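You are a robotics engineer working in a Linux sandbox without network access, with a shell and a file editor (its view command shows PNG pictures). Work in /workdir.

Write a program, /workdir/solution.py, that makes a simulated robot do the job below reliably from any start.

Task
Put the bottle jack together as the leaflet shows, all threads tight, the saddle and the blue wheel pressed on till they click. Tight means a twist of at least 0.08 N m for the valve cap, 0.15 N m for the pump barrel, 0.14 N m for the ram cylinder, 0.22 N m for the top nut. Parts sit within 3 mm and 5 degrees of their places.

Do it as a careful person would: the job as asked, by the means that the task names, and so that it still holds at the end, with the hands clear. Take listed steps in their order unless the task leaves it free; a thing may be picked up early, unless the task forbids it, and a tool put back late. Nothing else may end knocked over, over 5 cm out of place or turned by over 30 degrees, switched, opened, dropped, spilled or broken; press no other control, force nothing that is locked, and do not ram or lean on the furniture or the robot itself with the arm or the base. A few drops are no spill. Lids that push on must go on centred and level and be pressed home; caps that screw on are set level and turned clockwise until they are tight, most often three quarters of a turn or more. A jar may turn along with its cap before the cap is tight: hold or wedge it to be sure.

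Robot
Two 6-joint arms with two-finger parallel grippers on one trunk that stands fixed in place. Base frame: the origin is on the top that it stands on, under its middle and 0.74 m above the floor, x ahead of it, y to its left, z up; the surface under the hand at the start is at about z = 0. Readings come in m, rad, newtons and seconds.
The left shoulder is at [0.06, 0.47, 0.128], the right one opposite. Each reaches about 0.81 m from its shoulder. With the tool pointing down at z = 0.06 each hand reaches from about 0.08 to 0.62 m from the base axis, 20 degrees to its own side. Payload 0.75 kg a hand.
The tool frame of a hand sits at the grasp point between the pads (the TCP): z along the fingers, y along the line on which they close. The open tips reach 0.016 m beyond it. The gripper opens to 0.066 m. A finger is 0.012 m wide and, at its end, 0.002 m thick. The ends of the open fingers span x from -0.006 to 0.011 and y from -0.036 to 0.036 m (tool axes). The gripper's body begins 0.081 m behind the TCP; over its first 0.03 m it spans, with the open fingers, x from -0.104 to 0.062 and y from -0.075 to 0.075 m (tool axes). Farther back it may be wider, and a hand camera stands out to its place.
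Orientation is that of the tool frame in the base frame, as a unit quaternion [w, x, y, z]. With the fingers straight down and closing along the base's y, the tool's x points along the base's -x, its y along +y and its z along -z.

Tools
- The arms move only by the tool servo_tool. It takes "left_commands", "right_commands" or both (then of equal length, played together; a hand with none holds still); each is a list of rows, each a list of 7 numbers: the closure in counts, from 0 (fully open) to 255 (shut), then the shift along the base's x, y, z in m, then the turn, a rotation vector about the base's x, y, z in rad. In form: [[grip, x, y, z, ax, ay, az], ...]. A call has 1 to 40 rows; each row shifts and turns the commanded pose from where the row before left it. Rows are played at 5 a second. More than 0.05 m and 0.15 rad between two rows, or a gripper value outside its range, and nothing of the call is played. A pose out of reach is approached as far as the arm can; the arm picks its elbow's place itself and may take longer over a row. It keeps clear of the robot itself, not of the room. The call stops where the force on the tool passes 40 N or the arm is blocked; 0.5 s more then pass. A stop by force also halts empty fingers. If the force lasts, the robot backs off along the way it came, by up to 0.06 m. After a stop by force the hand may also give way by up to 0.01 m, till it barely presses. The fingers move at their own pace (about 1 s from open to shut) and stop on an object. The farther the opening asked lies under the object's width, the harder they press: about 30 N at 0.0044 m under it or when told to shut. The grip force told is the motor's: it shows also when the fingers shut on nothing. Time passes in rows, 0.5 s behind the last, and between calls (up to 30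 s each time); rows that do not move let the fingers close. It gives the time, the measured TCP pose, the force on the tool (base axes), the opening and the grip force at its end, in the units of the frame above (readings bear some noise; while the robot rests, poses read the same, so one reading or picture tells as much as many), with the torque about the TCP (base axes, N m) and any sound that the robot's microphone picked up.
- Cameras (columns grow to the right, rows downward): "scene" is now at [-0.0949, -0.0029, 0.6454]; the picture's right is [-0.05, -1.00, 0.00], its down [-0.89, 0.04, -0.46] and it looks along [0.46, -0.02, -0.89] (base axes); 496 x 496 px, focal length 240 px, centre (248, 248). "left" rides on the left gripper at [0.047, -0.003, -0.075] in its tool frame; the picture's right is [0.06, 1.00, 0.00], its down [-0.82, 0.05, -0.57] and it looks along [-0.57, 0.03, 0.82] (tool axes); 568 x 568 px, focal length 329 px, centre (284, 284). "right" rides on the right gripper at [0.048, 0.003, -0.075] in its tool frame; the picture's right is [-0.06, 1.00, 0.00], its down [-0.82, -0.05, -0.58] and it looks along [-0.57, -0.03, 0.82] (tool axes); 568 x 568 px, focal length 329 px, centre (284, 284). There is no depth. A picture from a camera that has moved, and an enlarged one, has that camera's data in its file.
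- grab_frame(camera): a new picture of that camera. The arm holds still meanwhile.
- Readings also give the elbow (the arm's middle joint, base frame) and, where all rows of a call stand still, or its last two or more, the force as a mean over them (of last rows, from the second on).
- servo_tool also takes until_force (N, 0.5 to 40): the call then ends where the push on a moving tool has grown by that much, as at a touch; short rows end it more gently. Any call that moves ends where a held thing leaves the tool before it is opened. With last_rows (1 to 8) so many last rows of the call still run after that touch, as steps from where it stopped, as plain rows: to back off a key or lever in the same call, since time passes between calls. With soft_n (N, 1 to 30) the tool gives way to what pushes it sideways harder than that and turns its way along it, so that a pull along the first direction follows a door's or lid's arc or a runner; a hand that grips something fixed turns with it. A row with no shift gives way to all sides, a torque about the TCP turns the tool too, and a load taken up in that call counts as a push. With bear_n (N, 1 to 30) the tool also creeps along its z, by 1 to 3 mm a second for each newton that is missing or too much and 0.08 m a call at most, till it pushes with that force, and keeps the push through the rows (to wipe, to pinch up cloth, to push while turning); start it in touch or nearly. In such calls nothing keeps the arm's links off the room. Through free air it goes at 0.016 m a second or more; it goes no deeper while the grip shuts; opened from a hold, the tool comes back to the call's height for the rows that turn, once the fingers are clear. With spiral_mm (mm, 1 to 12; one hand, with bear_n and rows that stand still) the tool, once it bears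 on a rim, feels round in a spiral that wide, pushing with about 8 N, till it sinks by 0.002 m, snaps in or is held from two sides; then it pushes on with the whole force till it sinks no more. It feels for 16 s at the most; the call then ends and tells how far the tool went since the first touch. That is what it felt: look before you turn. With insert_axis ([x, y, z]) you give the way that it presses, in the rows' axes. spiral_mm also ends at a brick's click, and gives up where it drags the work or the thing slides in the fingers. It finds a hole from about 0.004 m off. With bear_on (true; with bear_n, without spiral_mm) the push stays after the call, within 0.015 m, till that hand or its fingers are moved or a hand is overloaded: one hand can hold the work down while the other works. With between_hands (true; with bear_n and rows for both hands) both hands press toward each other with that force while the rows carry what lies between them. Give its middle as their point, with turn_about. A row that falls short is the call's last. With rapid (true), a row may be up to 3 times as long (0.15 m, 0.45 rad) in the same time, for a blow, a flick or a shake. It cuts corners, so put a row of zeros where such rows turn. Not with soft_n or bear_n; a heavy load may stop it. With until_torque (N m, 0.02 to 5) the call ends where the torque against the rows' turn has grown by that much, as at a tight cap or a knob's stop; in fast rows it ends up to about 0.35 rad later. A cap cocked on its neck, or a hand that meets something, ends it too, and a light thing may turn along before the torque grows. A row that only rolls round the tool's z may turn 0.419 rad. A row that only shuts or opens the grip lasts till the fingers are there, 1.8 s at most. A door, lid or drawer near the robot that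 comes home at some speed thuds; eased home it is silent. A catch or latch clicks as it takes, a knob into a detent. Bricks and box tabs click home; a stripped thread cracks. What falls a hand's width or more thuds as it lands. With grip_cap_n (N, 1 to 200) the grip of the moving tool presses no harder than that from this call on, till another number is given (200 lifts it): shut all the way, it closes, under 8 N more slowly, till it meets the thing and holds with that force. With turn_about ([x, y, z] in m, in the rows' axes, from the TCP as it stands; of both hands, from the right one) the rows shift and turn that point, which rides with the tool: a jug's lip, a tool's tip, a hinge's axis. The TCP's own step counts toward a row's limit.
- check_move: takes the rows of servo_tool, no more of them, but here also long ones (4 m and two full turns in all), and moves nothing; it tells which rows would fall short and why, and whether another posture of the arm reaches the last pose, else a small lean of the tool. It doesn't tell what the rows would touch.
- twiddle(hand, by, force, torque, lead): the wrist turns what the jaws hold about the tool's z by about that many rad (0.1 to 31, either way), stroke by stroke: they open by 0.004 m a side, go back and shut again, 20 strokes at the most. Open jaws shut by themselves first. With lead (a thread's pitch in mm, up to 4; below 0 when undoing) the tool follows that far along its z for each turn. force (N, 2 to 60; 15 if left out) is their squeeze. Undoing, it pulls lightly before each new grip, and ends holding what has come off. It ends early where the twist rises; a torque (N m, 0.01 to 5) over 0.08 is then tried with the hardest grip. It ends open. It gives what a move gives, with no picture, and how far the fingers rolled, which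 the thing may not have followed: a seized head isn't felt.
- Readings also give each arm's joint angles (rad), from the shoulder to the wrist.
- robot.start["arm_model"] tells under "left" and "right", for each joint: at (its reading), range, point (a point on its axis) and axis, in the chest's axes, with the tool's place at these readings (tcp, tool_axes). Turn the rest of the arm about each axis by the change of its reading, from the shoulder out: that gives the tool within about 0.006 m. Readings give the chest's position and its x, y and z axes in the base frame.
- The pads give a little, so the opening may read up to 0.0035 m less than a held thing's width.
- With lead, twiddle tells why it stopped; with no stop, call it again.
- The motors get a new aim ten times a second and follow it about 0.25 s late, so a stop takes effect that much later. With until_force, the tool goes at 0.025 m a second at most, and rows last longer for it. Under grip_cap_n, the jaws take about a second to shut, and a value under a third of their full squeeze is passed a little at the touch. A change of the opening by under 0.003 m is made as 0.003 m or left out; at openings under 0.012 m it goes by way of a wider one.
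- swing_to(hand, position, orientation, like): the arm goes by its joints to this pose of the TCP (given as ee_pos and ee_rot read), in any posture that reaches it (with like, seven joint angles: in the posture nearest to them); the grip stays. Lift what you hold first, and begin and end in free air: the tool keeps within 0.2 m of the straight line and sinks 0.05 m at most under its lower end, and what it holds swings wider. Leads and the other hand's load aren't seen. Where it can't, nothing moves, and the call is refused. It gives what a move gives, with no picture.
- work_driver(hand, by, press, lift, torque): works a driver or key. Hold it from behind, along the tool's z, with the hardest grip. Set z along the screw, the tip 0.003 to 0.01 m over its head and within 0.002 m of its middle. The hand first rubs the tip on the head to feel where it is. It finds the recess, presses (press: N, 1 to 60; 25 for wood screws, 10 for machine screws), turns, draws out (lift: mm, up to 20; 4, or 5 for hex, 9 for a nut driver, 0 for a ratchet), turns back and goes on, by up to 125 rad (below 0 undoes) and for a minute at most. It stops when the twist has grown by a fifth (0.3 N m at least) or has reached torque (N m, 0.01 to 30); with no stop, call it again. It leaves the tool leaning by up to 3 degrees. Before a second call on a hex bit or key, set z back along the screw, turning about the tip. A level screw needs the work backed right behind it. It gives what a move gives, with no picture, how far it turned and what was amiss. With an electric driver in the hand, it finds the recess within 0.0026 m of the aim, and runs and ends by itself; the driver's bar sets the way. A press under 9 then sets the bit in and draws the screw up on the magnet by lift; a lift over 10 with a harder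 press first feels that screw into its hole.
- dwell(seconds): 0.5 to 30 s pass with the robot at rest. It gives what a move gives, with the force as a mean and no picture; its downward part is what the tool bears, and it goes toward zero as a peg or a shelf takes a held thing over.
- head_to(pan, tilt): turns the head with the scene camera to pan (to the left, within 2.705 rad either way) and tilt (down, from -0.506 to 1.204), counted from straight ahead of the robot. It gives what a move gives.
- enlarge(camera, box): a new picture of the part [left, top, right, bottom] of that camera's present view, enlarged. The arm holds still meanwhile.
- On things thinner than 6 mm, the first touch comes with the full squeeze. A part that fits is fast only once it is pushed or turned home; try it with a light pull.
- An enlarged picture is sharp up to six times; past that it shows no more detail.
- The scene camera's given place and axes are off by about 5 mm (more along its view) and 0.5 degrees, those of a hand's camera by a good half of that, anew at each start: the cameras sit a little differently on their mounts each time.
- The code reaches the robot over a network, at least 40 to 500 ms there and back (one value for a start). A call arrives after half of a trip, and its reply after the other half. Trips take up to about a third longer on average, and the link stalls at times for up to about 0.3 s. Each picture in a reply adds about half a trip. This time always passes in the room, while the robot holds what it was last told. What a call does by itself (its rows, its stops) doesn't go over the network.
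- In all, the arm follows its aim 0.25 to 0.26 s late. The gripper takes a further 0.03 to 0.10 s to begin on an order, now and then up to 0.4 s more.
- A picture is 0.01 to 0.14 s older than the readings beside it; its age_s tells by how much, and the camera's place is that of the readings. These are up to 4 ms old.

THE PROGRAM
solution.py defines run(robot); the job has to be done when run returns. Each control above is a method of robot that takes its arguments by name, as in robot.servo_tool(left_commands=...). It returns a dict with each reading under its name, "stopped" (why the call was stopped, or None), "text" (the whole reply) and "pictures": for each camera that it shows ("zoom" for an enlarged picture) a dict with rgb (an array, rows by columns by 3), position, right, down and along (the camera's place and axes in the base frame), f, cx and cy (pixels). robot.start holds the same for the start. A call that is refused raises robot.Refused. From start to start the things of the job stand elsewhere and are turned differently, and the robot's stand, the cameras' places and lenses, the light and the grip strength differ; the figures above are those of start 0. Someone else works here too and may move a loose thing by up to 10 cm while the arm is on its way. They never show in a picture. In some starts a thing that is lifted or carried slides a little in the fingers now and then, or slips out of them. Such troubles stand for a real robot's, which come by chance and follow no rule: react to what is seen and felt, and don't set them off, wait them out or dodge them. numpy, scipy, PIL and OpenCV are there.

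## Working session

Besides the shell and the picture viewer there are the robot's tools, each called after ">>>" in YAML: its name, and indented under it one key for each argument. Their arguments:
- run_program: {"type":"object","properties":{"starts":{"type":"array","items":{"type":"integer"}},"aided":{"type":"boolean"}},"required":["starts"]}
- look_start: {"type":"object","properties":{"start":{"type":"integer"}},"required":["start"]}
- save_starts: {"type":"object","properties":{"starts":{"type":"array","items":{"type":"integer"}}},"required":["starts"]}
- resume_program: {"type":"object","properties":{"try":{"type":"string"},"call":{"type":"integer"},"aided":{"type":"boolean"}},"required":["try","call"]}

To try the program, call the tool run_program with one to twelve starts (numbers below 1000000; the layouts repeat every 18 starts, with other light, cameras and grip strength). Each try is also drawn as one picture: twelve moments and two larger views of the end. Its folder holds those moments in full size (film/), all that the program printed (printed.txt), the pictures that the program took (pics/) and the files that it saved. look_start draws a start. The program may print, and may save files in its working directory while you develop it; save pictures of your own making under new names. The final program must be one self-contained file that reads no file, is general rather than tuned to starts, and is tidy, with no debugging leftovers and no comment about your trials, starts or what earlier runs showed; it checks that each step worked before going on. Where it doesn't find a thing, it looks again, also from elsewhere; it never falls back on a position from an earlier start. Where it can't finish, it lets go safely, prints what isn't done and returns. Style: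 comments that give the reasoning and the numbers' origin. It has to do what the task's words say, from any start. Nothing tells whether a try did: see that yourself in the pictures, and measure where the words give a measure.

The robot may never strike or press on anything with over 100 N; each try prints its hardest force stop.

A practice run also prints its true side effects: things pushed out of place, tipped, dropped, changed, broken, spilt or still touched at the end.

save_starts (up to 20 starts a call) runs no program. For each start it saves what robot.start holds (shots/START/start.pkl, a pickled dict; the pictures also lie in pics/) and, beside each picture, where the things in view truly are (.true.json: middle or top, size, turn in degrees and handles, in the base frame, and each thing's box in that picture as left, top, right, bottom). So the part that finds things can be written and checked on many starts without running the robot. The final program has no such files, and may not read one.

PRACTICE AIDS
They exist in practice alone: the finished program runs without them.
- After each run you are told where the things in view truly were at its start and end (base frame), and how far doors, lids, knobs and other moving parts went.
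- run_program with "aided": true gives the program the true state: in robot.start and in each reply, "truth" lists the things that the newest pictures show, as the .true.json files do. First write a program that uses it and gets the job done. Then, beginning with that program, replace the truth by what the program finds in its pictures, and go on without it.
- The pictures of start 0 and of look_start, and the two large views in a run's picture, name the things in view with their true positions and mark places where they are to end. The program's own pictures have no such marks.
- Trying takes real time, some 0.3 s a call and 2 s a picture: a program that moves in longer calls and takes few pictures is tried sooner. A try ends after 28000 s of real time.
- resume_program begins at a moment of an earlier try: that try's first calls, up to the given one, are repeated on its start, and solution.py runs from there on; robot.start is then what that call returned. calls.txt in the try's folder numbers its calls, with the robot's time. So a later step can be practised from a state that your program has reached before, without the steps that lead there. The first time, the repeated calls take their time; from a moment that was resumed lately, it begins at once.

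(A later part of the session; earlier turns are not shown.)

```bash
cd /workdir/dev; cat m9*.py
```

```text
# ---------------------------------------------------------------- handling things

SPRINGINESS = 0.87 * MM   # how far the aim lies beyond a touch for each newton
TIPS = np.array([3, 0, 16.6]) * MM   # the middle between the fingertips, in the tool's axes


class Hands(Bench):
    """Taking things up, setting them down and sliding the base."""

    def lookout(self, arm, thing, tool):
        """Joint angles from which to look at a thing before it is taken: on the way in, unless the
        view from there is too flat or too close to tell where it lies."""
        room, poses = self.room(arm), [drawn_back(tool, 0.07)]
        for far, lean in itertools.product((0.19, 0.25), (0, 0.3, -0.3, 0.6, -0.6)):
            rot = turn(tool[:3, 1] * lean) @ swing(tool[:3, 2], -Z) @ tool[:3, :3]
            poses.append(pose(thing.centre - rot @ carry(arm.mount, [0, -0.2 * far, far]), rot))
        for T in poses:
            camera, q = T @ arm.mount, arm.joints(T)
            seen = carry(inv(camera) @ thing.T, skin_of(thing.kind))
            if (unit(thing.centre - camera[:3, 3])[2] < -0.7 and np.mean(np.abs(seen[:, :2] / seen[:, 2:]).max(axis=1) < 0.8) > 0.9
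                    and (T is poses[0] or leeway(q) > 0 and room.clearance(q, OPEN) > 0.015)):
                return q
        return arm.joints(poses[0])

    def refind(self, arm, thing, tool):
        """Correct a loose thing's pose from a picture by the hand that is to take it."""
        solids = SHAPE[thing.kind]
        self.travel(arm, self.lookout(arm, thing, tool))
        for again in (False, True):
            pic = self.go_and_look(arm, thing.centre, 0.22) if again else arm.look()
            if pic is None:
                break
            others = seen_by(pic, self.bodies(without=[thing])) + arm.in_view()
            reach = 0.025 * pic.f / np.linalg.norm(thing.centre - pic.T[:3, 3])
            score, T = settle(pic, solids, thing.T, reach, others)
            # From afar, the ends of these are hard to tell apart.
            if thing.kind in ("barrel", "lever", "ram") and abs(T[2, 2]) < 0.5:
                other_way = settle(pic, solids, spun(solids, T, HALF), 6, others)
                log("other way", other_way[0])
                if other_way[0] > score + 0.02:
                    score, T = other_way
            log("refind", thing.kind, score, (T - thing.T)[:3, 3] * 1e3, turn_of(T @ inv(thing.T))[2] / DEG, pic=pic, kind=thing.kind, T=T, width=arm.width, mount=arm.mount)
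            if score > 0.62:
                thing.T = T
                return
        self.loose.remove(thing)
        raise Trouble("the %s is not where it was" % thing.kind)

    def check_load(self, arm, pic):
        """Correct the load's pose in the fingers, and tell whether it has swivelled between
        them. It is taken to have moved only where that fits the picture clearly better."""
        thing, held = arm.load
        prior, pads, fingers = inv(arm.mount) @ held, inv(held) @ pose(PAD), arm.in_view(load=False)
        solids = SHAPE[thing.kind]

        whole = Outline(pic, solids, prior, fingers).weight.sum() + 1e-9

        def fitted(start, slide, swivel, reaches):
            T, doubt = start, [slide * MM, min(slide, 1.2) * 0.6 * MM, slide * MM, min(swivel, 1) * DEG, swivel * DEG, min(swivel, 1) * DEG]
            for reach in reaches:
                T, share, _ = fit(pic, solids, T, doubt, fingers, reach, start, pads)
            # A quarter of any outline finds edges by chance, and a pose that shows less of it proves less.
            return (share - 0.25) * min(1, Outline(pic, solids, T, fingers).weight.sum() / whole), T

        first, trials = fitted(prior, 0.7, 0.4, (6, 4)), [fitted(prior, 3, 3 if heavy(arm) else 1, (20, 10, 4))]
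        # The flutes on the wheel's rim would pass for its edges at a swivel.
        if first[0] < 0.35 and arm.jolted and thing.kind != "wheel":
            trials += [fitted(prior @ pads @ pose(rot=Y * swivel * DEG) @ inv(pads), 2, 6, (10, 4)) for swivel in range(-40, 41, 8)]
        elif first[0] < 0.35:
            trials += [fitted(shifted(prior, -pic.T[2, :3] * by), 3, 1, (10, 4)) for by in (0.005, 0.01)]
        second = max(trials, key=lambda trial: trial[0])
        seen = arm.mount @ (second if second[0] > first[0] + 0.08 else first)[1]
        log("load", thing.kind, arm.jolted, arm.width * 1e3, *[(round(s, 2), step_between(pose(PAD), arm.mount @ T @ pads) * ([1e3] * 3 + [1 / DEG] * 3)) for s, T in (first, second)], pic=pic, kind=thing.kind, held=held, seen=seen, mount=arm.mount, width=arm.width)
        arm.load = thing, seen
        swivel = wrap(np.arctan2(seen[0, 2], -seen[2, 2]) - arm.hold.lean)
        if abs(swivel) > 5 * DEG:
            arm.hold = arm.hold._replace(lean=arm.hold.lean + swivel)
        return abs(swivel) > 5 * DEG

    def check_base(self, arm, pic, earlier=None):
        """Correct the base's place. Gives its pose as seen from here, which takes in what the arm's own is still
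        off by. From close up there may be too little of it to see; what was seen just before then holds."""
        others = seen_by(pic, self.bodies(without=[self.base])) + arm.in_view()
        T = prior = inv(pic.T) @ self.base.T
        if len(Outline(pic, self.base.solids, T, others).points) < 60:
            log("base out of view")
            return self.base.T
        for reach in (12, 5):
            T, share, _ = fit(pic, self.base.solids, T, [4 * MM, 4 * MM, 1.5 * MM, 0.3 * DEG, 0.3 * DEG, 2 * DEG], others, reach, prior)
        seen = pic.T @ T
        log("base", share, step_between(self.base.T, seen) * ([1e3] * 3 + [1 / DEG] * 3), pic=pic, Tc=T, mount=arm.mount, width=arm.width, n=len(self.to_fit))
        if share < 0.35:
            if earlier is None:
                raise Trouble("the base is not where it was")
            return earlier
        self.base.T = upright(seen)
        return seen

    def close_on(self, arm, tool, kind, without=()):
        """Go in to a hold, with the fingers as far open as there is room for, and close them."""
        width, room = HOLDS[kind][0] * MM, self.room(arm, without)
        way = [arm.joints(drawn_back(tool, by)) for by in (0, 0.015)]
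        arm.open_to(width + next((more for more in (0.018, 0.013) if all(
            room.clearance(q, min(OPEN, width + more), enough=MM, table=False) >= MM for q in way)), 0.008))
        if arm.off(drawn_back(tool, 0.07), TIPS) > 0.022:
            self.travel(arm, arm.joints(drawn_back(tool, 0.07)))
        arm.line_to(drawn_back(tool, 0.025))
        arm.settle_at(drawn_back(tool, 0.025), 2.5 * MM)
        arm.settle_at(tool, 0.8 * MM)
        arm.settle_at(tool, 1.5 * MM)
        log("at hold", step_between(tool, arm.T) * 1e3)
        if kind in RINGS and arm.hold.station == FLUSH:
            self.bear(arm, -Z, 2)
        arm.grip(0)
        log("gripped", arm.width * 1e3, step_between(tool, arm.T) * 1e3)

    def pick(self, thing, move):
        """Take a thing up, unless it turns out to lie so differently that the move has to be planned anew."""
        arm, width = move.arm, HOLDS[thing.kind][0] * MM
        thing.T, arm.hold, arm.jolted = move.start.T, move.hold, False
        self.park(self.other(arm))
        arm.open_to(width + 0.018)
        self.refind(arm, thing, move.take)
        hold = inv(move.start.T) @ move.take
        site = Site({arm: self.room(arm, [thing])}, thing.kind, thing.T)
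        strain, way = site.strain(arm, thing.T @ hold)
        if strain == np.inf or site.squeeze(arm, way) == np.inf or np.linalg.norm(turn_of(inv(move.start.T) @ thing.T)) > 0.5:
            return False
        self.close_on(arm, thing.T @ hold, thing.kind, [thing])
        self.loose.remove(thing)
        self.lifted.add(thing.kind)
        if abs(arm.width - width) > min(3.5 * MM, 0.7 * width):
            raise Trouble("the fingers did not close on the %s" % thing.kind)
        held = inv(arm.T) @ thing.T
        # The fingers have brought it into the middle between them.
        arm.load = thing, shifted(held, -Y * carry(held, carry(hold, PAD))[1])
        self.ease(arm)
        # The first millimetres go slowly and straight, off the washer's peg and clear of the neighbours.
        start = arm.T
        for height in (0.006, 0.013):
            arm.step_to(shifted(start, Z * height))
        # Under a load the arm trails its aim by centimetres.
        arm.settle_at(shifted(start, Z * 0.04), 6 * MM)
        return True

    def aim(self, arm, S, tool):
        """The tool's pose that puts its load at S, turned about the load's axis so as to be like tool."""
        thing, held = arm.load
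        spin = yaw_of(inv(S) @ tool @ held)
        if thing.kind == "lever":
            spin = np.round(spin / HALF) * HALF
        return S @ pose(rot=Z * spin) @ inv(held)

    def bear(self, arm, way, force, seconds=1.0, **options):
        arm.push = -way[2] * force
        return arm.play([STILL] * round(seconds * 5), bear_n=force, insert_axis=[float(v) for v in way], **options)

    def circle(self, arm, radius):
        """Go once round a small circle with a light push down. The hand trails its aim by some 1.5 mm."""
        angles = np.linspace(0, 1.25 * FULL, 16)
        marks = np.zeros((len(angles) + 2, 6))
        marks[1:-1, :2] = radius * np.c_[np.cos(angles), np.sin(angles)]
        return arm.play(np.diff(marks, axis=0), bear_n=2, insert_axis=[0, 0, -1])

    def press(self, arm, tool, force, done=lambda: False):
        """Press straight down over a pose of the tool, up to a force. Bearing down strays by a millimetre
        for each 4 N, so it goes in steps that take that out. Gives how far over that pose the hand gets."""
        wound = np.zeros(6)
        for _ in range(24):
            if done() or arm.force[2] > force:
                break
            wound += arm.step_to(shifted(tool, Z * ((arm.T - tool)[2, 3] - 0.003)))
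            log("press", (arm.T - tool)[:3, 3] * 1e3, arm.force)
        arm.play([STILL] * 4)
        height = (arm.T - tool)[2, 3]
        arm.shift_aim(-wound)
        return height

    def ease(self, arm):
        """Take the downward push off, so that the hand doesn't lurch when it opens. What the
        reading has beyond the push that was asked for is the joints' friction."""
        push, arm.push = min(arm.force[2], arm.push + 1), 0
        if push > 2:
            arm.play([np.r_[Z * push * SPRINGINESS, 0, 0, 0]])

    def let_go(self, arm):
        self.ease(arm)
        if arm.closure == 255:
            arm.grip(opening(arm.width))
        arm.load = None
        log("let go", arm.T[:3, 3] * 1e3, arm.force)
        self.draw_back(arm)

    def draw_back(self, arm):
        # The first millimetres go in steps, as the hand strays sideways when it sets off.
        start, room = arm.T, self.room(arm)
        for by in (0.005, 0.012):
            arm.step_to(drawn_back(start, by))
        ends = [q for q in (arm.joints(drawn_back(start, by)) for by in (0.045, 0.065, 0.085)) if leeway(q) > -0.05]
        if ends:
            arm.line_to(tool_at(arm.shoulder, next((q for q in ends if room.clearance(q, arm.width) > 0.012), ends[-1])))

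    def put(self, arm, S, tool):
        """Set the load down on the table."""
        thing, _ = arm.load
        self.travel(arm, arm.joints(shifted(self.aim(arm, S, tool), Z * 0.04)))
        self.check_load(arm, arm.look())
        tool = self.aim(arm, S, tool)
        arm.line_to(shifted(tool, Z * 0.012), speed=0.012)
        arm.settle_at(shifted(tool, Z * 0.003), 1.5 * MM)
        reply = self.bear(arm, -Z, 2, 1.4)
        log("put", state(arm, tool, Z, reply))
        thing.T = shifted(S, ((arm.T @ arm.load[1])[:3, 3] - S[:3, 3]) * [1, 1, 0])
        self.loose.append(thing)
        self.let_go(arm)

    def set_down(self, arm):
        """Set the load down wherever that is easiest. A ring goes back on its rack if it can; on the
        table the fingertips stand out beyond it, and it falls that little."""
        (thing, _), rooms = arm.load, {arm: self.room(arm)}
        racked = [Site(rooms, thing.kind, thing.T)] if thing.kind in RINGS and thing.T[2, 3] > 0.01 else []
        station, lean, _, cant = arm.hold
        lift = (FLUSH - station + 6 * abs(np.sin(lean)) + 8 * abs(np.sin(cant))) * MM if thing.kind in RINGS else 0
        for sites, fall in ((racked, 0), (stages(rooms, thing.kind, [arm.T[:3, 3]], lift), lift)):
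            cost, tool, site = min(((*site.best(arm, arm.hold), site) for site in sites),
                                   key=lambda offer: offer[0], default=(np.inf, None, None))
            if cost < np.inf:
                self.put(arm, site.T, tool)
                thing.T = shifted(thing.T, -Z * fall)
                return
        raise Trouble("there is no place to set the %s down" % thing.kind)

    def rake(self, thing):
        """Push a thing that no hand can take toward free room, with closed fingers. It has to be looked for anew then."""
        skin, centre = carry(thing.T, skin_of(thing.kind)), thing.centre * [1, 1, 0]
        rooms = rooms_of(self, self.bodies(without=[thing]))
        ways = sorted((turn(Z * yaw) for yaw in np.arange(0, FULL, FULL / 16)), key=lambda way: -sum(
            rooms[self.arms["left"]].gap(skin + way @ Y * far, table=False) for far in (0.01, 0.04, 0.06)))
        for way, share, cant, lean, roll, arm in itertools.product(ways[:9], (0.55, 0.75), (0, 25, -25), (0, 30, -30), (0, HALF), rooms):
            height, (across, along, up) = share * skin[:, 2].max(), ((skin - centre) @ way).T
            # The fingers' backs slope by one in two.
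            behind = np.min((along - (up - height) / 2)[(up > height - 2 * MM) & (np.abs(across) < 0.012)], initial=0) - 3 * MM
            tool = pose(centre + way @ [0, behind, height], way @ turn(Z * roll) @ DOWN @ turn(X * cant * DEG) @ turn(Y * lean * DEG)) @ pose(-TIPS)
            path = [shifted(tool, Z * 0.05), tool, shifted(tool, way @ Y * 0.045)]
            if all(leeway(q) > 0 and rooms[arm].clearance(q, 0, enough=MM) > 0 for q in map(arm.joints, path)):
                log("rake", thing.kind, arm.side, way @ Y, share, cant, lean, roll, behind * 1e3)
                self.park(self.other(arm))
                arm.grip(0.002)
                self.travel(arm, arm.joints(path[0]))
                for by in (0.02, 0):
                    arm.settle_at(shifted(tool, Z * by))
                self.loose.remove(thing)
                arm.line_to(path[2], speed=0.004)
                self.draw_back(arm)
                raise Trouble("the %s had to be pushed out of its corner" % thing.kind)
        raise Trouble("no hand can get at the %s" % thing.kind)

    def set_aside(self, thing, places):
        """Take one step toward getting a thing clear of the base at these places."""
        thing = blocker(self, thing, None) or thing
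        move = move_aside(self, thing, places)
        if move is None:
            self.rake(thing)
        log("aside", thing.kind, move.cost, move.arm.side, move.goal.T[:3, 3] * 1e3)
< truncated lines 267-501 >
...-PAD)

        # Each stroke starts with the pads squarely on the part's axis.
        square = self.base.T @ seat.T @ hold_on(Hold(station))
        square = rolled(square, yaw_of(inv(square) @ tool))
        low, high = self.free_roll(arm, square, width)
        low, high = min(low, -stroke(kind) / 2), max(high, stroke(kind) / 2)
        low = max(low, min(-HALF / 2, high - HALF) - 0.6 * (kind == "nut"))
        flats = FULL / 6 if kind == "nut" else 0.01   # the fingers must come back onto the nut's flats
        log("strokes", low, high)
        self.ease(arm)
        arm.load, turned, stops, firm = None, 0, 0, 0
        for _ in range(int(2.5 * thread / min(high - low, HALF)) + 8):
            back = low + (turned - low) % flats
            start = rolled(square, back, min(0, turned / thread - 1) * seat.short)
            arm.grip(width)
            arm.follow([np.r_[arm.q[:5], arm.joints(start)[5]]], speed=0.08, rapid=True)
            arm.settle_at(start, 1.2 * MM, PAD, tries=4)
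            arm.grip(0)
            if abs(arm.width - size * MM) > (8 if kind == "nut" else 3.5) * MM:
                raise Trouble("the fingers did not close on the %s" % kind)
            # A stop takes a quarter of a second, so the end of the thread is neared slowly.
            by, brisk = min(high - back, HALF), 0.9 * thread - turned
            by, speed = (min(by, brisk), 0.035) if brisk > 0.3 and not stops else (by, 0.01)
            before, roll, twist = arm.T, arm.q[5], arm.twist
            reply = arm.follow([arm.joints(rolled(before, angle, angle / thread * seat.short + MM))
                                for angle in np.linspace(0, by, 12)[1:]], speed, until_torque=1.5 * torque)
            gain = arm.q[5] - roll
            turned += gain
            if gain > 0.3:
                square = shifted(square, self.off_axis(before, arm.T, square))
            log("stroke", turned, "twist", twist, arm.twist, "off", step_between(start, before)[:3] * 1e3, (carry(arm.T, PAD) - carry(before, PAD)) * 1e3, "sq", (carry(square, PAD) - carry(self.base.T, seat.T[:3, 3]))[:2] * 1e3, arm.force, arm.width * 1e3, (reply["stopped"] or "")[:20], reply["text"].count("heard"))
            # One stop might be a rub. The thread is at its end when a fresh grip gets no farther than
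            # the pads and joints give; thrice, if it should be longer than it has been so far.
            stops = stops + 1 if reply["stopped"] else 0
            firm = firm + 1 if stops and gain < 0.45 else 0
            if stops >= 2 and firm >= (1 if turned > 0.75 * thread else 3):
                return arm.grip(width)
            if turned > 2 * thread:
                break
        raise Trouble("the %s does not get tight" % kind)

    @staticmethod
    def off_axis(before, after, square):
        """By how much to shift the hand for its next stroke. The last one went round the part's true axis, which
        moves if the base does, and ended with that axis between the pads. Along them, it may lie on their middle 2.5 mm."""
        R, (a, b, aimed) = (after @ inv(before))[:2, :2], (carry(T, PAD)[:2] for T in (before, after, square))
        along = before[:2, 0] @ (np.linalg.solve(np.eye(2) - R, b - R @ a) - aimed)
        shifts = 0.7 * (along - np.clip(along, -1.5 * MM, MM)), 0.8 * after[:2, 1] @ (b - aimed)
        return np.r_[np.c_[before[:2, 0], after[:2, 1]] @ np.clip(shifts, -2 * MM, 2 * MM), 0]

    def reach_over(self, seat, station, width, leans=(0,)):
        """Bring an empty hand over a part that is on its seat. Gives the arm, and its tool's pose for that place on the part."""
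        site = seat_site(rooms_of(self, self.bodies()), Seat(seat.kind, seat.T[:3, 3] / MM, 20), self.base)
        site.width = width
        cost, tool, arm = min(((*site.best(arm, Hold(station, lean * DEG)), arm) for arm in self.arms.values() for lean in leans),
                              key=lambda offer: offer[0] + 0.3 * np.linalg.norm(offer[2].T[:3, 3] - site.T[:3, 3]))
        if cost == np.inf:
            raise Trouble("no hand can get at the %s" % seat.kind)
        log("reach over", seat.kind, cost, arm.side, (inv(self.base.T) @ tool)[:2, 0])
        hold = inv(self.base.T) @ tool
        self.park(self.other(arm))
        self.travel(arm, arm.joints(drawn_back(tool, 0.045)))
        arm.grip(opening(width))
        return arm, self.check_base(arm, arm.look()) @ hold

    def centre_seal(self, arm, tool, off):
        """Close the fingers round a seal that lies off its spigot by that much, as nearly along that as there is room
        for. tool has its tips on the seal's seat. On the tank, they reach under that for a side that hangs down.
        Gives the tool's pose as it has been turned, or None if the seal jams the fingers."""
        room, tips = self.room(arm), carry(tool, TIPS)
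        low, aside = Z * (0.002 if tips[2] < 0.05 else -0.006), 0.5 * off
        tools = [pose(tips + low, Z * roll) @ pose(-tips) @ tool for roll in np.arange(-90, 91, 15) * DEG]
        ways = [(T, arm.joints(shifted(T, aside))) for T in tools if np.linalg.norm(off) > 2.2 * MM]
        tool = max((T for T, q in ways if leeway(q) > 0 and room.clearance(q, OPEN, enough=MM) > 0.5 * MM),
                   key=lambda T: abs(T[:3, 1] @ off), default=shifted(tool, low))
        arm.follow([np.r_[arm.q[:5], arm.joints(tool)[5]]])
        for height in (0.018, 0):
            arm.settle_at(shifted(tool, aside + Z * height), 1.5 * MM)
        arm.settle_at(tool, 0.8 * MM)
        arm.grip(0.053)
        log("centred", off * 1e3, tool[:2, 1], (arm.T - tool)[:3, 3] * 1e3, arm.width * 1e3, arm.force)
        closed = arm.width < 54.7 * MM
        arm.grip(0.062)
        arm.step_to(shifted(tool, Z * 0.022 - low))
        return shifted(tool, -low) if closed else None

    def tamp_seal(self, arm, tool, shift):
        """Press the seal down with both tips on its wall, that many mm to one side of its
        middle if there is room. Gives how high over its seat they end, and leaves them over it."""
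        room, width = self.room(arm), 2 * WALL * MM - MM
        for shift in shift * np.array([1, 0.8, 0.6, 0]):
            at, width = nudged(tool, [shift * MM, 0, 0, 0, 0, 0]), (2 * np.sqrt(WALL ** 2 - shift ** 2) - 1) * MM
            if room.clearance(arm.joints(shifted(at, Z * 0.004)), width, enough=MM, tips=False) > 0:
                break
        arm.grip(width)
        arm.settle_at(shifted(at, Z * 0.019), 0.6 * MM)
        height = self.press(arm, at, 24)
        log("pressed", shift, height * 1e3)
        for by in (0.01, 0.022):
            arm.step_to(shifted(at, Z * by))
        return height

    def press_seal(self, arm, seat):
        """Centre the seal on its spigot and press it down, till it is seen there and the tips end its thickness of 4 mm
        over its seat. One that has jammed askew is rocked free. Gives how it lies, or None if it is not home."""
        lie, height = self.look_at(seat, arm), 0
        for _ in range(4):
            if lie is None:
                break
            arm, tool = self.reach_over(seat, 10, 0.056)
            tool = shifted(tool, carry(self.base.T, seat.T[:3, 3]) - carry(tool, TIPS))
            tool = self.centre_seal(arm, tool, self.base.T[:3, :2] @ lie[:2, 3])
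            shifts, height = (17, -17, 0) if height > 6.5 * MM else (0,), 0
            for shift in () if tool is None else shifts:
                height = self.tamp_seal(arm, tool, shift)
            self.draw_back(arm)
            lie = self.look_at(seat, arm)
            if lie is not None and 2.5 * MM < height < 6.5 * MM and np.linalg.norm(lie[:2, 3]) < 2.2 * MM:
                return lie
        return None

    def click(self, arm, seat):
        """Press the part on till it clicks, which takes up to 25 N: in the fingers, and where they slide on it, with their tips."""
        for force in (12, 19) if arm and arm.load else ():
            if arm.clicks == self.clicks:
                reply = self.bear(arm, -Z, force, 2.4)
                log("press", force, state2(arm, arm.T, Z, reply))
        if arm and arm.clicks > self.clicks:
            return arm
        if arm:
            self.let_go(arm)
        top = 2 * middle(SHAPE[seat.kind])[2]
        arm, tool = self.reach_over(seat, top / MM + 7, 0.006, (0, 15, -15, 30, -30))
        tool = shifted(tool, carry(self.base.T @ seat.T, Z * top) - carry(tool, TIPS))
        arm.grip(0.006)
        arm.settle_at(shifted(tool, Z * (seat.short + 0.004)))
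        clicks = arm.clicks
        self.press(arm, tool, 28, lambda: arm.clicks > clicks)
        return arm

    def how_it_lies(self, arm, seat, pic):
        """How well a picture shows the part at its seat, and its pose in the seat's axes. A seal
        may also lie level on top of its spigot, be jammed on it, or hang down on one side."""
        base = inv(pic.T) @ self.check_base(arm, pic)
        others, home, trials = [(self.base.solids, base)] + arm.in_view(), base @ seat.T, []
        amiss = [pose(Z * 0.01)] + [pose(rot=Z * side) @ pose((off * MM, 0, 3.5 * MM), Y * tilt * DEG)
                                    for off, tilt in ((2, 8), (5.5, 14)) for side in np.arange(0, FULL, FULL / 6)]
        for start, play in [(np.eye(4), 0.6)] + [(T, 1.5) for T in amiss if seat.kind == "seal"]:
            T = prior = home @ start
            for reach in (8, 4):
                T, share, _ = fit(pic, SHAPE[seat.kind], T, [play * MM, play * MM, 2.5 * MM, 2 * play * DEG, 2 * play * DEG, 20 * DEG],
                                  others, reach, prior)
            trials.append((share, inv(home) @ T))
        best = max(trials, key=lambda trial: trial[0])
        log("seated", seat.kind, trials[0][0], best[0], best[1][:3, 3] * 1e3, np.arccos(min(1, best[1][2, 2])) / DEG, pic=pic, Tc=home @ best[1], base=base, kind=seat.kind, n=len(self.to_fit), mount=arm.mount, width=arm.width)
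        return max(trials, key=lambda trial: trial[0])

    def look_at(self, seat, arm):
        """The part's pose in its seat's axes, or None if it is not seen there. The hand that has just left it looks
        first; where that leaves doubt, the nearer hand looks from two sides. Up to 45 % of its outline may find edges
        at an empty seat in one view, but hardly in most."""
        place, views = carry(self.base.T @ seat.T, middle(SHAPE[seat.kind])), []
        for along in [None] * bool(arm) + [unit(self.base.T[:3, :3] @ [0, side, -1.5]) for side in (1, -1)]:
            if along is not None:
                arm = self.nearer_arm(place)
            pic = arm.look() if along is None else self.go_and_look(arm, place, 0.16, along)
            with contextlib.suppress(Trouble):
                views += [self.how_it_lies(arm, seat, pic)] if pic else []
            if views and views[-1][0] > 0.5:
                return views[-1][1]
        if not views:
            raise Trouble("the base is not where it was")
        if np.median([share for share, _ in views]) > 0.38:
            return max(views, key=lambda view: view[0])[1]
        return None

    def fit_part(self, seat):
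        arm = None
        if not self.placed:
            arm, tool = self.insert(seat)
            self.placed = True
        if seat.kind in SCREWED:
            if arm is None:
                arm, tool = self.reach_over(seat, HOLDS[seat.kind][1][0], HOLDS[seat.kind][0] * MM)
            self.screw(arm, seat, tool)
        elif seat.kind in CLICKED:
            arm = self.click(arm, seat)
        elif seat.kind == "tank" and arm:
            self.bear(arm, -Z, 12, 2)   # firmly onto its seal
        elif seat.kind == "lever" and arm:
            self.push_lever_home(arm, seat, tool)
        if arm:
            self.let_go(arm)
        if (self.press_seal(arm, seat) if seat.kind == "seal" else self.look_at(seat, arm)) is None:
            self.placed = False
            raise Trouble("the %s is not on its seat" % seat.kind)
        self.base.fitted = self.base.fitted + seat.solids
        self.to_fit.pop(0)
        self.placed = False

    def recover(self, seat, regrip):
        """After a trouble: get clear, and find out where everything is."""
        for arm in self.arms.values():
            if not self.parked(arm):
                self.last_seen = arm.T[:3, 3]
                self.placed &= not arm.load
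                self.withdraw(arm, seat)
        self.refresh()
        for arm in self.arms.values():
            if heavy(arm) or arm.load and regrip:
                self.set_down(arm)
        self.measure_base()
        if self.placed or seat.kind in self.missing():
            self.placed = self.look_at(seat, None) is not None
        self.search(any_rest=True)

    def work(self):
        """Go through the steps. A step that goes wrong is tried again from what is then seen."""
        failures, settled = 0, False
        while self.to_fit:
            seat = self.to_fit[0]
            try:
                if failures:
                    self.recover(seat, regrip=failures % 2 == 0)
                if not settled and not any(arm.load for arm in self.arms.values()):
                    self.place_base()
                    settled = True
                    save(self, "placed")  # DEV
                self.fit_part(seat)
                failures = 0
                save(self, str(len(STEPS) - len(self.to_fit) - 1))  # DEV
            except Trouble as trouble:
                print("Trouble with the %s: %s." % (seat.kind, trouble))
                log("TROUBLE", trouble)
                failures, settled = failures + 1, False
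                save(self, "trouble%d" % Spy.calls)  # DEV
                if failures > 7 or max(arm.clock for arm in self.arms.values()) > PATIENCE:
                    raise

    def leave(self):
        """End with empty hands that are clear of everything. A load for which
        there is no good place is lowered till it touches, and let go there."""
        for arm in self.arms.values():
            with contextlib.suppress(Trouble):
                if self.to_fit and not self.parked(arm):
                    self.withdraw(arm, self.to_fit[0])
                if arm.load:
                    self.set_down(arm)
            with contextlib.suppress(Trouble):
                if arm.load:
                    self.park(arm)
                    for _ in range(4):
                        self.bear(arm, -Z, 3, 6)
                    self.let_go(arm)
                self.park(arm)


def run(robot):
    robot = Spy(robot)  # DEV
    job = Job(robot)
    try:
        job = begin(job)  # DEV
        job.survey() if job.base.T is None else None  # DEV
        job.work()
        print("The jack is put together.")
    except (Trouble, robot.Refused) as trouble:
        print("Stopped, as %s. Not fitted: %s." % (trouble, ", ".join(seat.kind for seat in job.to_fit)))
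    if job.base.T is not None:
        job.leave()
```

```bash
cd /workdir/dev; sed -n 266,503p m9_job.py
```

```text
        log("aside", thing.kind, move.cost, move.arm.side, move.goal.T[:3, 3] * 1e3)
        if self.pick(thing, move):
            self.put(move.arm, move.goal.T, move.leave)

    def slide_base(self, slide):
        """Pull the base along by its post. The aim is always a centimetre ahead, so it runs on till the base follows."""
        arm = slide.arm
        self.park(self.other(arm))
        arm.open_to(0.05)
        self.travel(arm, arm.joints(drawn_back(self.base.T @ slide.hold, 0.07)))
        start = upright(self.check_base(arm, arm.look()))
        self.close_on(arm, start @ slide.hold, "base")
        if abs(arm.width - HOLDS["base"][0] * MM) > 6 * MM and abs(arm.width - 0.023) > 3.5 * MM:
            raise Trouble("the fingers did not close on the base's post")
        hold, scale = inv(start) @ arm.T, np.array([1, 1, 0, 0, 0, 0.1])
        whole = row_between(start, slide.goal) * scale
        length, wound = np.linalg.norm(whole), np.zeros(6)
        # Pulling up by some 9 N takes that much off the table's friction.
        arm.play([np.r_[Z * 0.008, 0, 0, 0]])
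        for _ in range(2):
            for _ in range(10 + int(length / 0.003)):
                self.base.T = upright(arm.T @ inv(hold))
                done = row_between(start, self.base.T) * scale @ whole / length
                if done > length - 0.002:
                    break
                wound += arm.step_to(between(start, slide.goal, min(1, (max(done, 0) + 0.01) / length)) @ hold)
                log("drag", done * 1e3, step_between(slide.goal, arm.T @ inv(hold)) * ([1e3] * 3 + [1 / DEG] * 3), arm.force, arm.width * 1e3)
            # The post twists in the fingers by some degrees, which has to be made up for.
            pic = arm.look()
            share, seen, _ = self.base_in(pic, arm)
            log("dragged", share, step_between(slide.goal, pic.T @ seen) * ([1e3] * 3 + [1 / DEG] * 3))
            if share > 0.45:
                self.base.T = upright(pic.T @ seen)
                hold = inv(self.base.T) @ arm.T
        arm.shift_aim(-wound)
        arm.play([np.r_[-Z * 0.008, 0, 0, 0]])
        self.let_go(arm)
        self.measure_base()

    def place_base(self):
        """See to it that the base stands where the arms reach all of it and the handle has room."""
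        for _ in range(3):
            slide = None if suits(self, self.base.T, 1.7) else best_slide(self)
            if slide is None:
                return
            log("slide", slide.arm.side, slide.cost, (slide.goal - self.base.T)[:2, 3], wrap(yaw_of(slide.goal) - yaw_of(self.base.T)) / DEG, [t.kind for t in slide.in_the_way(self)])
            for _ in range(12):
                for thing in slide.in_the_way(self)[:1]:
                    self.set_aside(thing, slide.places)
            if slide.in_the_way(self):
                raise Trouble("the base's way can't be cleared")
            self.slide_base(slide)


# ---------------------------------------------------------------- the job

PATIENCE = 7200   # seconds after which no step is tried anew; the job takes about a third of that


class Job(Hands):

    def fetch(self, seat):
        """Take a part for that seat, by way of the table if need be. Gives the arm, and its tool's pose at the seat."""
        for arm in self.arms.values():
            if arm.load:
                site = seat_site({arm: Room(arm, self.bodies())}, seat, self.base)
                cost, tool = site.best(arm, arm.hold) if arm.load[0].kind == seat.kind else (np.inf, None)
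                if cost < np.inf:
                    return arm, tool
                self.set_down(arm)
        for _ in range(12):
            things = [thing for thing in self.loose if thing.kind == seat.kind]
            if not things:
                raise Trouble("the %s is not to be seen" % seat.kind)
            thing = min(things, key=lambda thing: np.linalg.norm(thing.centre - self.base.centre))
            if thing.doubtful:
                self.inspect(thing)
                continue
            other = blocker(self, thing, seat)
            if other:
                self.set_aside(other, [self.base.T])
                continue
            move = first_move(self, thing, seat)
            if move is None:
                self.rake(thing)
            log("plan", seat.kind, move.cost, move.arm.side, "tilts", [round(np.arccos(np.clip(-T[2, 2], -1, 1)) / DEG) for T in (move.take, move.leave)], "to", move.goal.T[:3, 3] * 1e3, "cam", (inv(self.base.T) @ move.leave)[:2, 0], "hold", move.hold)
            if self.pick(thing, move):
                if move.goal.seat:
                    return move.arm, move.leave
                self.put(move.arm, move.goal.T, move.leave)
        raise Trouble("the %s can't be taken" % seat.kind)

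    def bring(self, arm, seat, tool):
        """Bring the load to just before its seat. Gives the tool's pose with it seated."""
        out = self.base.T[:3, :3] @ seat.way
        self.park(self.other(arm))
        self.travel(arm, arm.joints(shifted(self.aim(arm, self.base.T @ seat.entry, tool), out * (seat.clear + 0.024))))
        base = None
        for back in (seat.clear + 0.012, seat.depth + 0.002):
            pic = arm.look()
            swivelled = self.check_load(arm, pic)
            base = self.check_base(arm, pic, base)
            tool = self.aim(arm, base @ seat.entry, tool)
            if swivelled and not seat_site({arm: self.room(arm)}, seat, self.base).admits(arm, tool):
                raise Trouble("the %s has swivelled in the fingers" % seat.kind)
            self.advance(arm, tool, out, back)
        for _ in range(4):
            left, aside = self.miss(arm, tool, out)
            if aside > 0.5 * MM:
                arm.step_to(shifted(tool, out * max(left - 0.5 * MM, seat.depth + 0.7 * MM)))
                log("trim", state(arm, tool, out))
        return tool

    @staticmethod
    def miss(arm, tool, out):
        """How far the load's leading end is from where it is with the tool at that pose: along the way in, and across it."""
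        end = arm.load[1][:3, 3]
        off = carry(arm.T, end) - carry(tool, end)
        return off @ out, np.linalg.norm(np.cross(off, out))

    def advance(self, arm, tool, out, back, tries=2):
        """Go in till the tool is that far back from a pose. Steps that all go the same way leave the joints' friction
        as it is, so each takes out what the last one strayed by. It ends where the hand doesn't follow."""
        left, stuck = self.miss(arm, tool, out)[0], 0
        for _ in range(40):
            if left < back + MM or stuck == tries:
                break
            was = left
            arm.step_to(shifted(tool, out * max(back, left - np.clip(0.4 * (left - back), 0.003, 0.014))))
            left = self.miss(arm, tool, out)[0]
            stuck = stuck + 1 if left > was - 0.7 * MM else 0
            log("advance", state(arm, tool, out))

    def push_in(self, arm, seat, tool):
        """Push the load in lightly. Where it catches on a rim, feel round for the way in. Gives how far it is short of its seat."""
        out = self.base.T[:3, :3] @ seat.way

        def left():
            return self.miss(arm, tool, out)[0]

        # Under the spiral's 8 N a washer or a spring would swivel out of the fingers.
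        frail = seat.kind in ("washer", "spring")
        self.advance(arm, tool, out, seat.depth - 0.003, tries=1 if frail else 2)
        for radius in (0, 1.7, 2.5, 3.3, 4) if frail else (0, 3, 4):
            if radius and frail:
                reply = self.circle(arm, radius * MM)
                log("circle", state(arm, tool, out, reply))
            elif radius:
                reply = self.bear(arm, -out, 8, spiral_mm=radius)
                log("spiral", state(arm, tool, out, reply))
            was = np.inf
            for _ in range(12):
                if left() > was - 0.5 * MM:
                    break
                was = left()
                # A push strays sideways, so a long bore is followed in steps once the part is in it.
                if seat.short + 0.02 < was < seat.depth - 0.008:
                    self.advance(arm, tool, out, seat.short + 0.01)
                reply = self.bear(arm, -out, 2 if frail else 4, 1 + np.clip(left() - seat.short, 0, 0.016) / 0.016)
                log("bear", state(arm, tool, out, reply))
            if self.miss(arm, tool, out)[1] > 0.007:   # it has slid off beside its seat
                break
            # Fingers that have taken a valve low meet the port first; let go, it drops the rest.
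            if left() < seat.short + (7 if seat.kind == "valve" else 2.5) * MM:
                return left()
        raise Trouble("the %s does not go in" % seat.kind)

    def push_lever_home(self, arm, seat, tool):
        """Slide the lever along the fork's floor up to its back wall, which brings the holes in line.
        Where its nose catches in a hole of the fork, it tries again nearer to either side."""
        out, across = self.base.T[:3, :2].T
        home, left = shifted(tool, -out * np.linalg.norm(seat.entry - seat.T) + Z * self.miss(arm, tool, Z)[0]), 0
        self.ease(arm)
        for aside in (0, 1.5, -1.5, 3, -3):
            lane = shifted(home, across * aside * MM)
            if aside:
                arm.step_to(shifted(lane, out * (left + 0.002)))
            self.advance(arm, lane, out, 0)
            reply = self.bear(arm, -out, 3, 2)
            log("home", aside, state(arm, home, out, reply))
            left = self.miss(arm, home, out)[0]
            if left < 2.2 * MM:
                return
        raise Trouble("the lever does not go home")

    def withdraw(self, arm, seat):
        """Get a hand clear of whatever it was at, with its load if it has one."""
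        if arm.load:
            out = self.base.T[:3, :3] @ seat.way
            off = (arm.T @ arm.load[1] - self.base.T @ seat.entry)[:3, 3]
            start, far = arm.T, seat.clear + 0.02 - off @ out
            if np.linalg.norm(np.cross(off, out)) > 0.015 or far < 0:
                out, far = Z, max(0, 0.05 - carry(arm.T @ arm.load[1], skin_of(arm.load[0].kind))[:, 2].min())
            self.ease(arm)
            arm.jolted = True
            for by in np.arange(0.005, far + 0.01, 0.012):
                arm.step_to(shifted(start, out * by))
        elif self.room(arm).clearance(arm.q, arm.width) < 0.012 or arm.T[2, 3] < 0.15:
            self.let_go(arm)

    def insert(self, seat):
        """Fetch the part and put it on its seat. Gives the arm, which still holds it, and its tool's pose."""
        for last in (False, False, True):
            arm, tool = self.fetch(seat)
            tool, thing = self.bring(arm, seat, tool), arm.load[0]
            self.clicks = arm.clicks
            if seat.kind == "seal":   # there is no room for a finger between it and its spigot, so it drops the last bit
                arm.step_to(shifted(tool, Z * seat.short))
                log("lowered", state(arm, tool, Z))
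                return arm, tool
            short = self.push_in(arm, seat, tool)
            # The cylinder's ends look alike, but only one has a thread. The other sinks to the floor of the ring.
            if seat.kind != "cylinder" or short > 0.4 * seat.short or not thing.either_way or last:
                return arm, tool
            self.withdraw(arm, seat)
            self.set_down(arm)
            thing.T, thing.either_way = thing.T @ overturned(EITHER_WAY["cylinder"]), False

    def free_roll(self, arm, tool, width):
        """How far the open hand can roll back and forth from that pose, within its range and without touching."""
        room, q, roll = self.room(arm), arm.joints(tool), np.eye(6)[5]

        def free(angle):
            return leeway(q + roll * angle) > 0 and room.clearance(q + roll * angle, width, enough=0.005, tips=False) > 2 * MM

        return [max([0, *itertools.takewhile(free, sign * np.arange(0.04, HALF, 0.04))], key=abs) for sign in (-1, 1)]

    def screw(self, arm, seat, tool):
        """Turn the part till it is tight, in strokes as long as there is room for."""
        kind, (torque, pitch) = seat.kind, SCREWED[seat.kind]
        size, (station, *_) = HOLDS[kind]
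        width = min(OPEN, (size + (18 if kind == "nut" else 12)) * MM)
        thread = FULL * seat.short / (pitch * MM)

        def rolled(T, angle, down=0.0):
            return T @ pose(PAD + Z * down, Z * angle) @ pose(-PAD)

        # Each stroke starts with the pads squarely on the part's axis.
```

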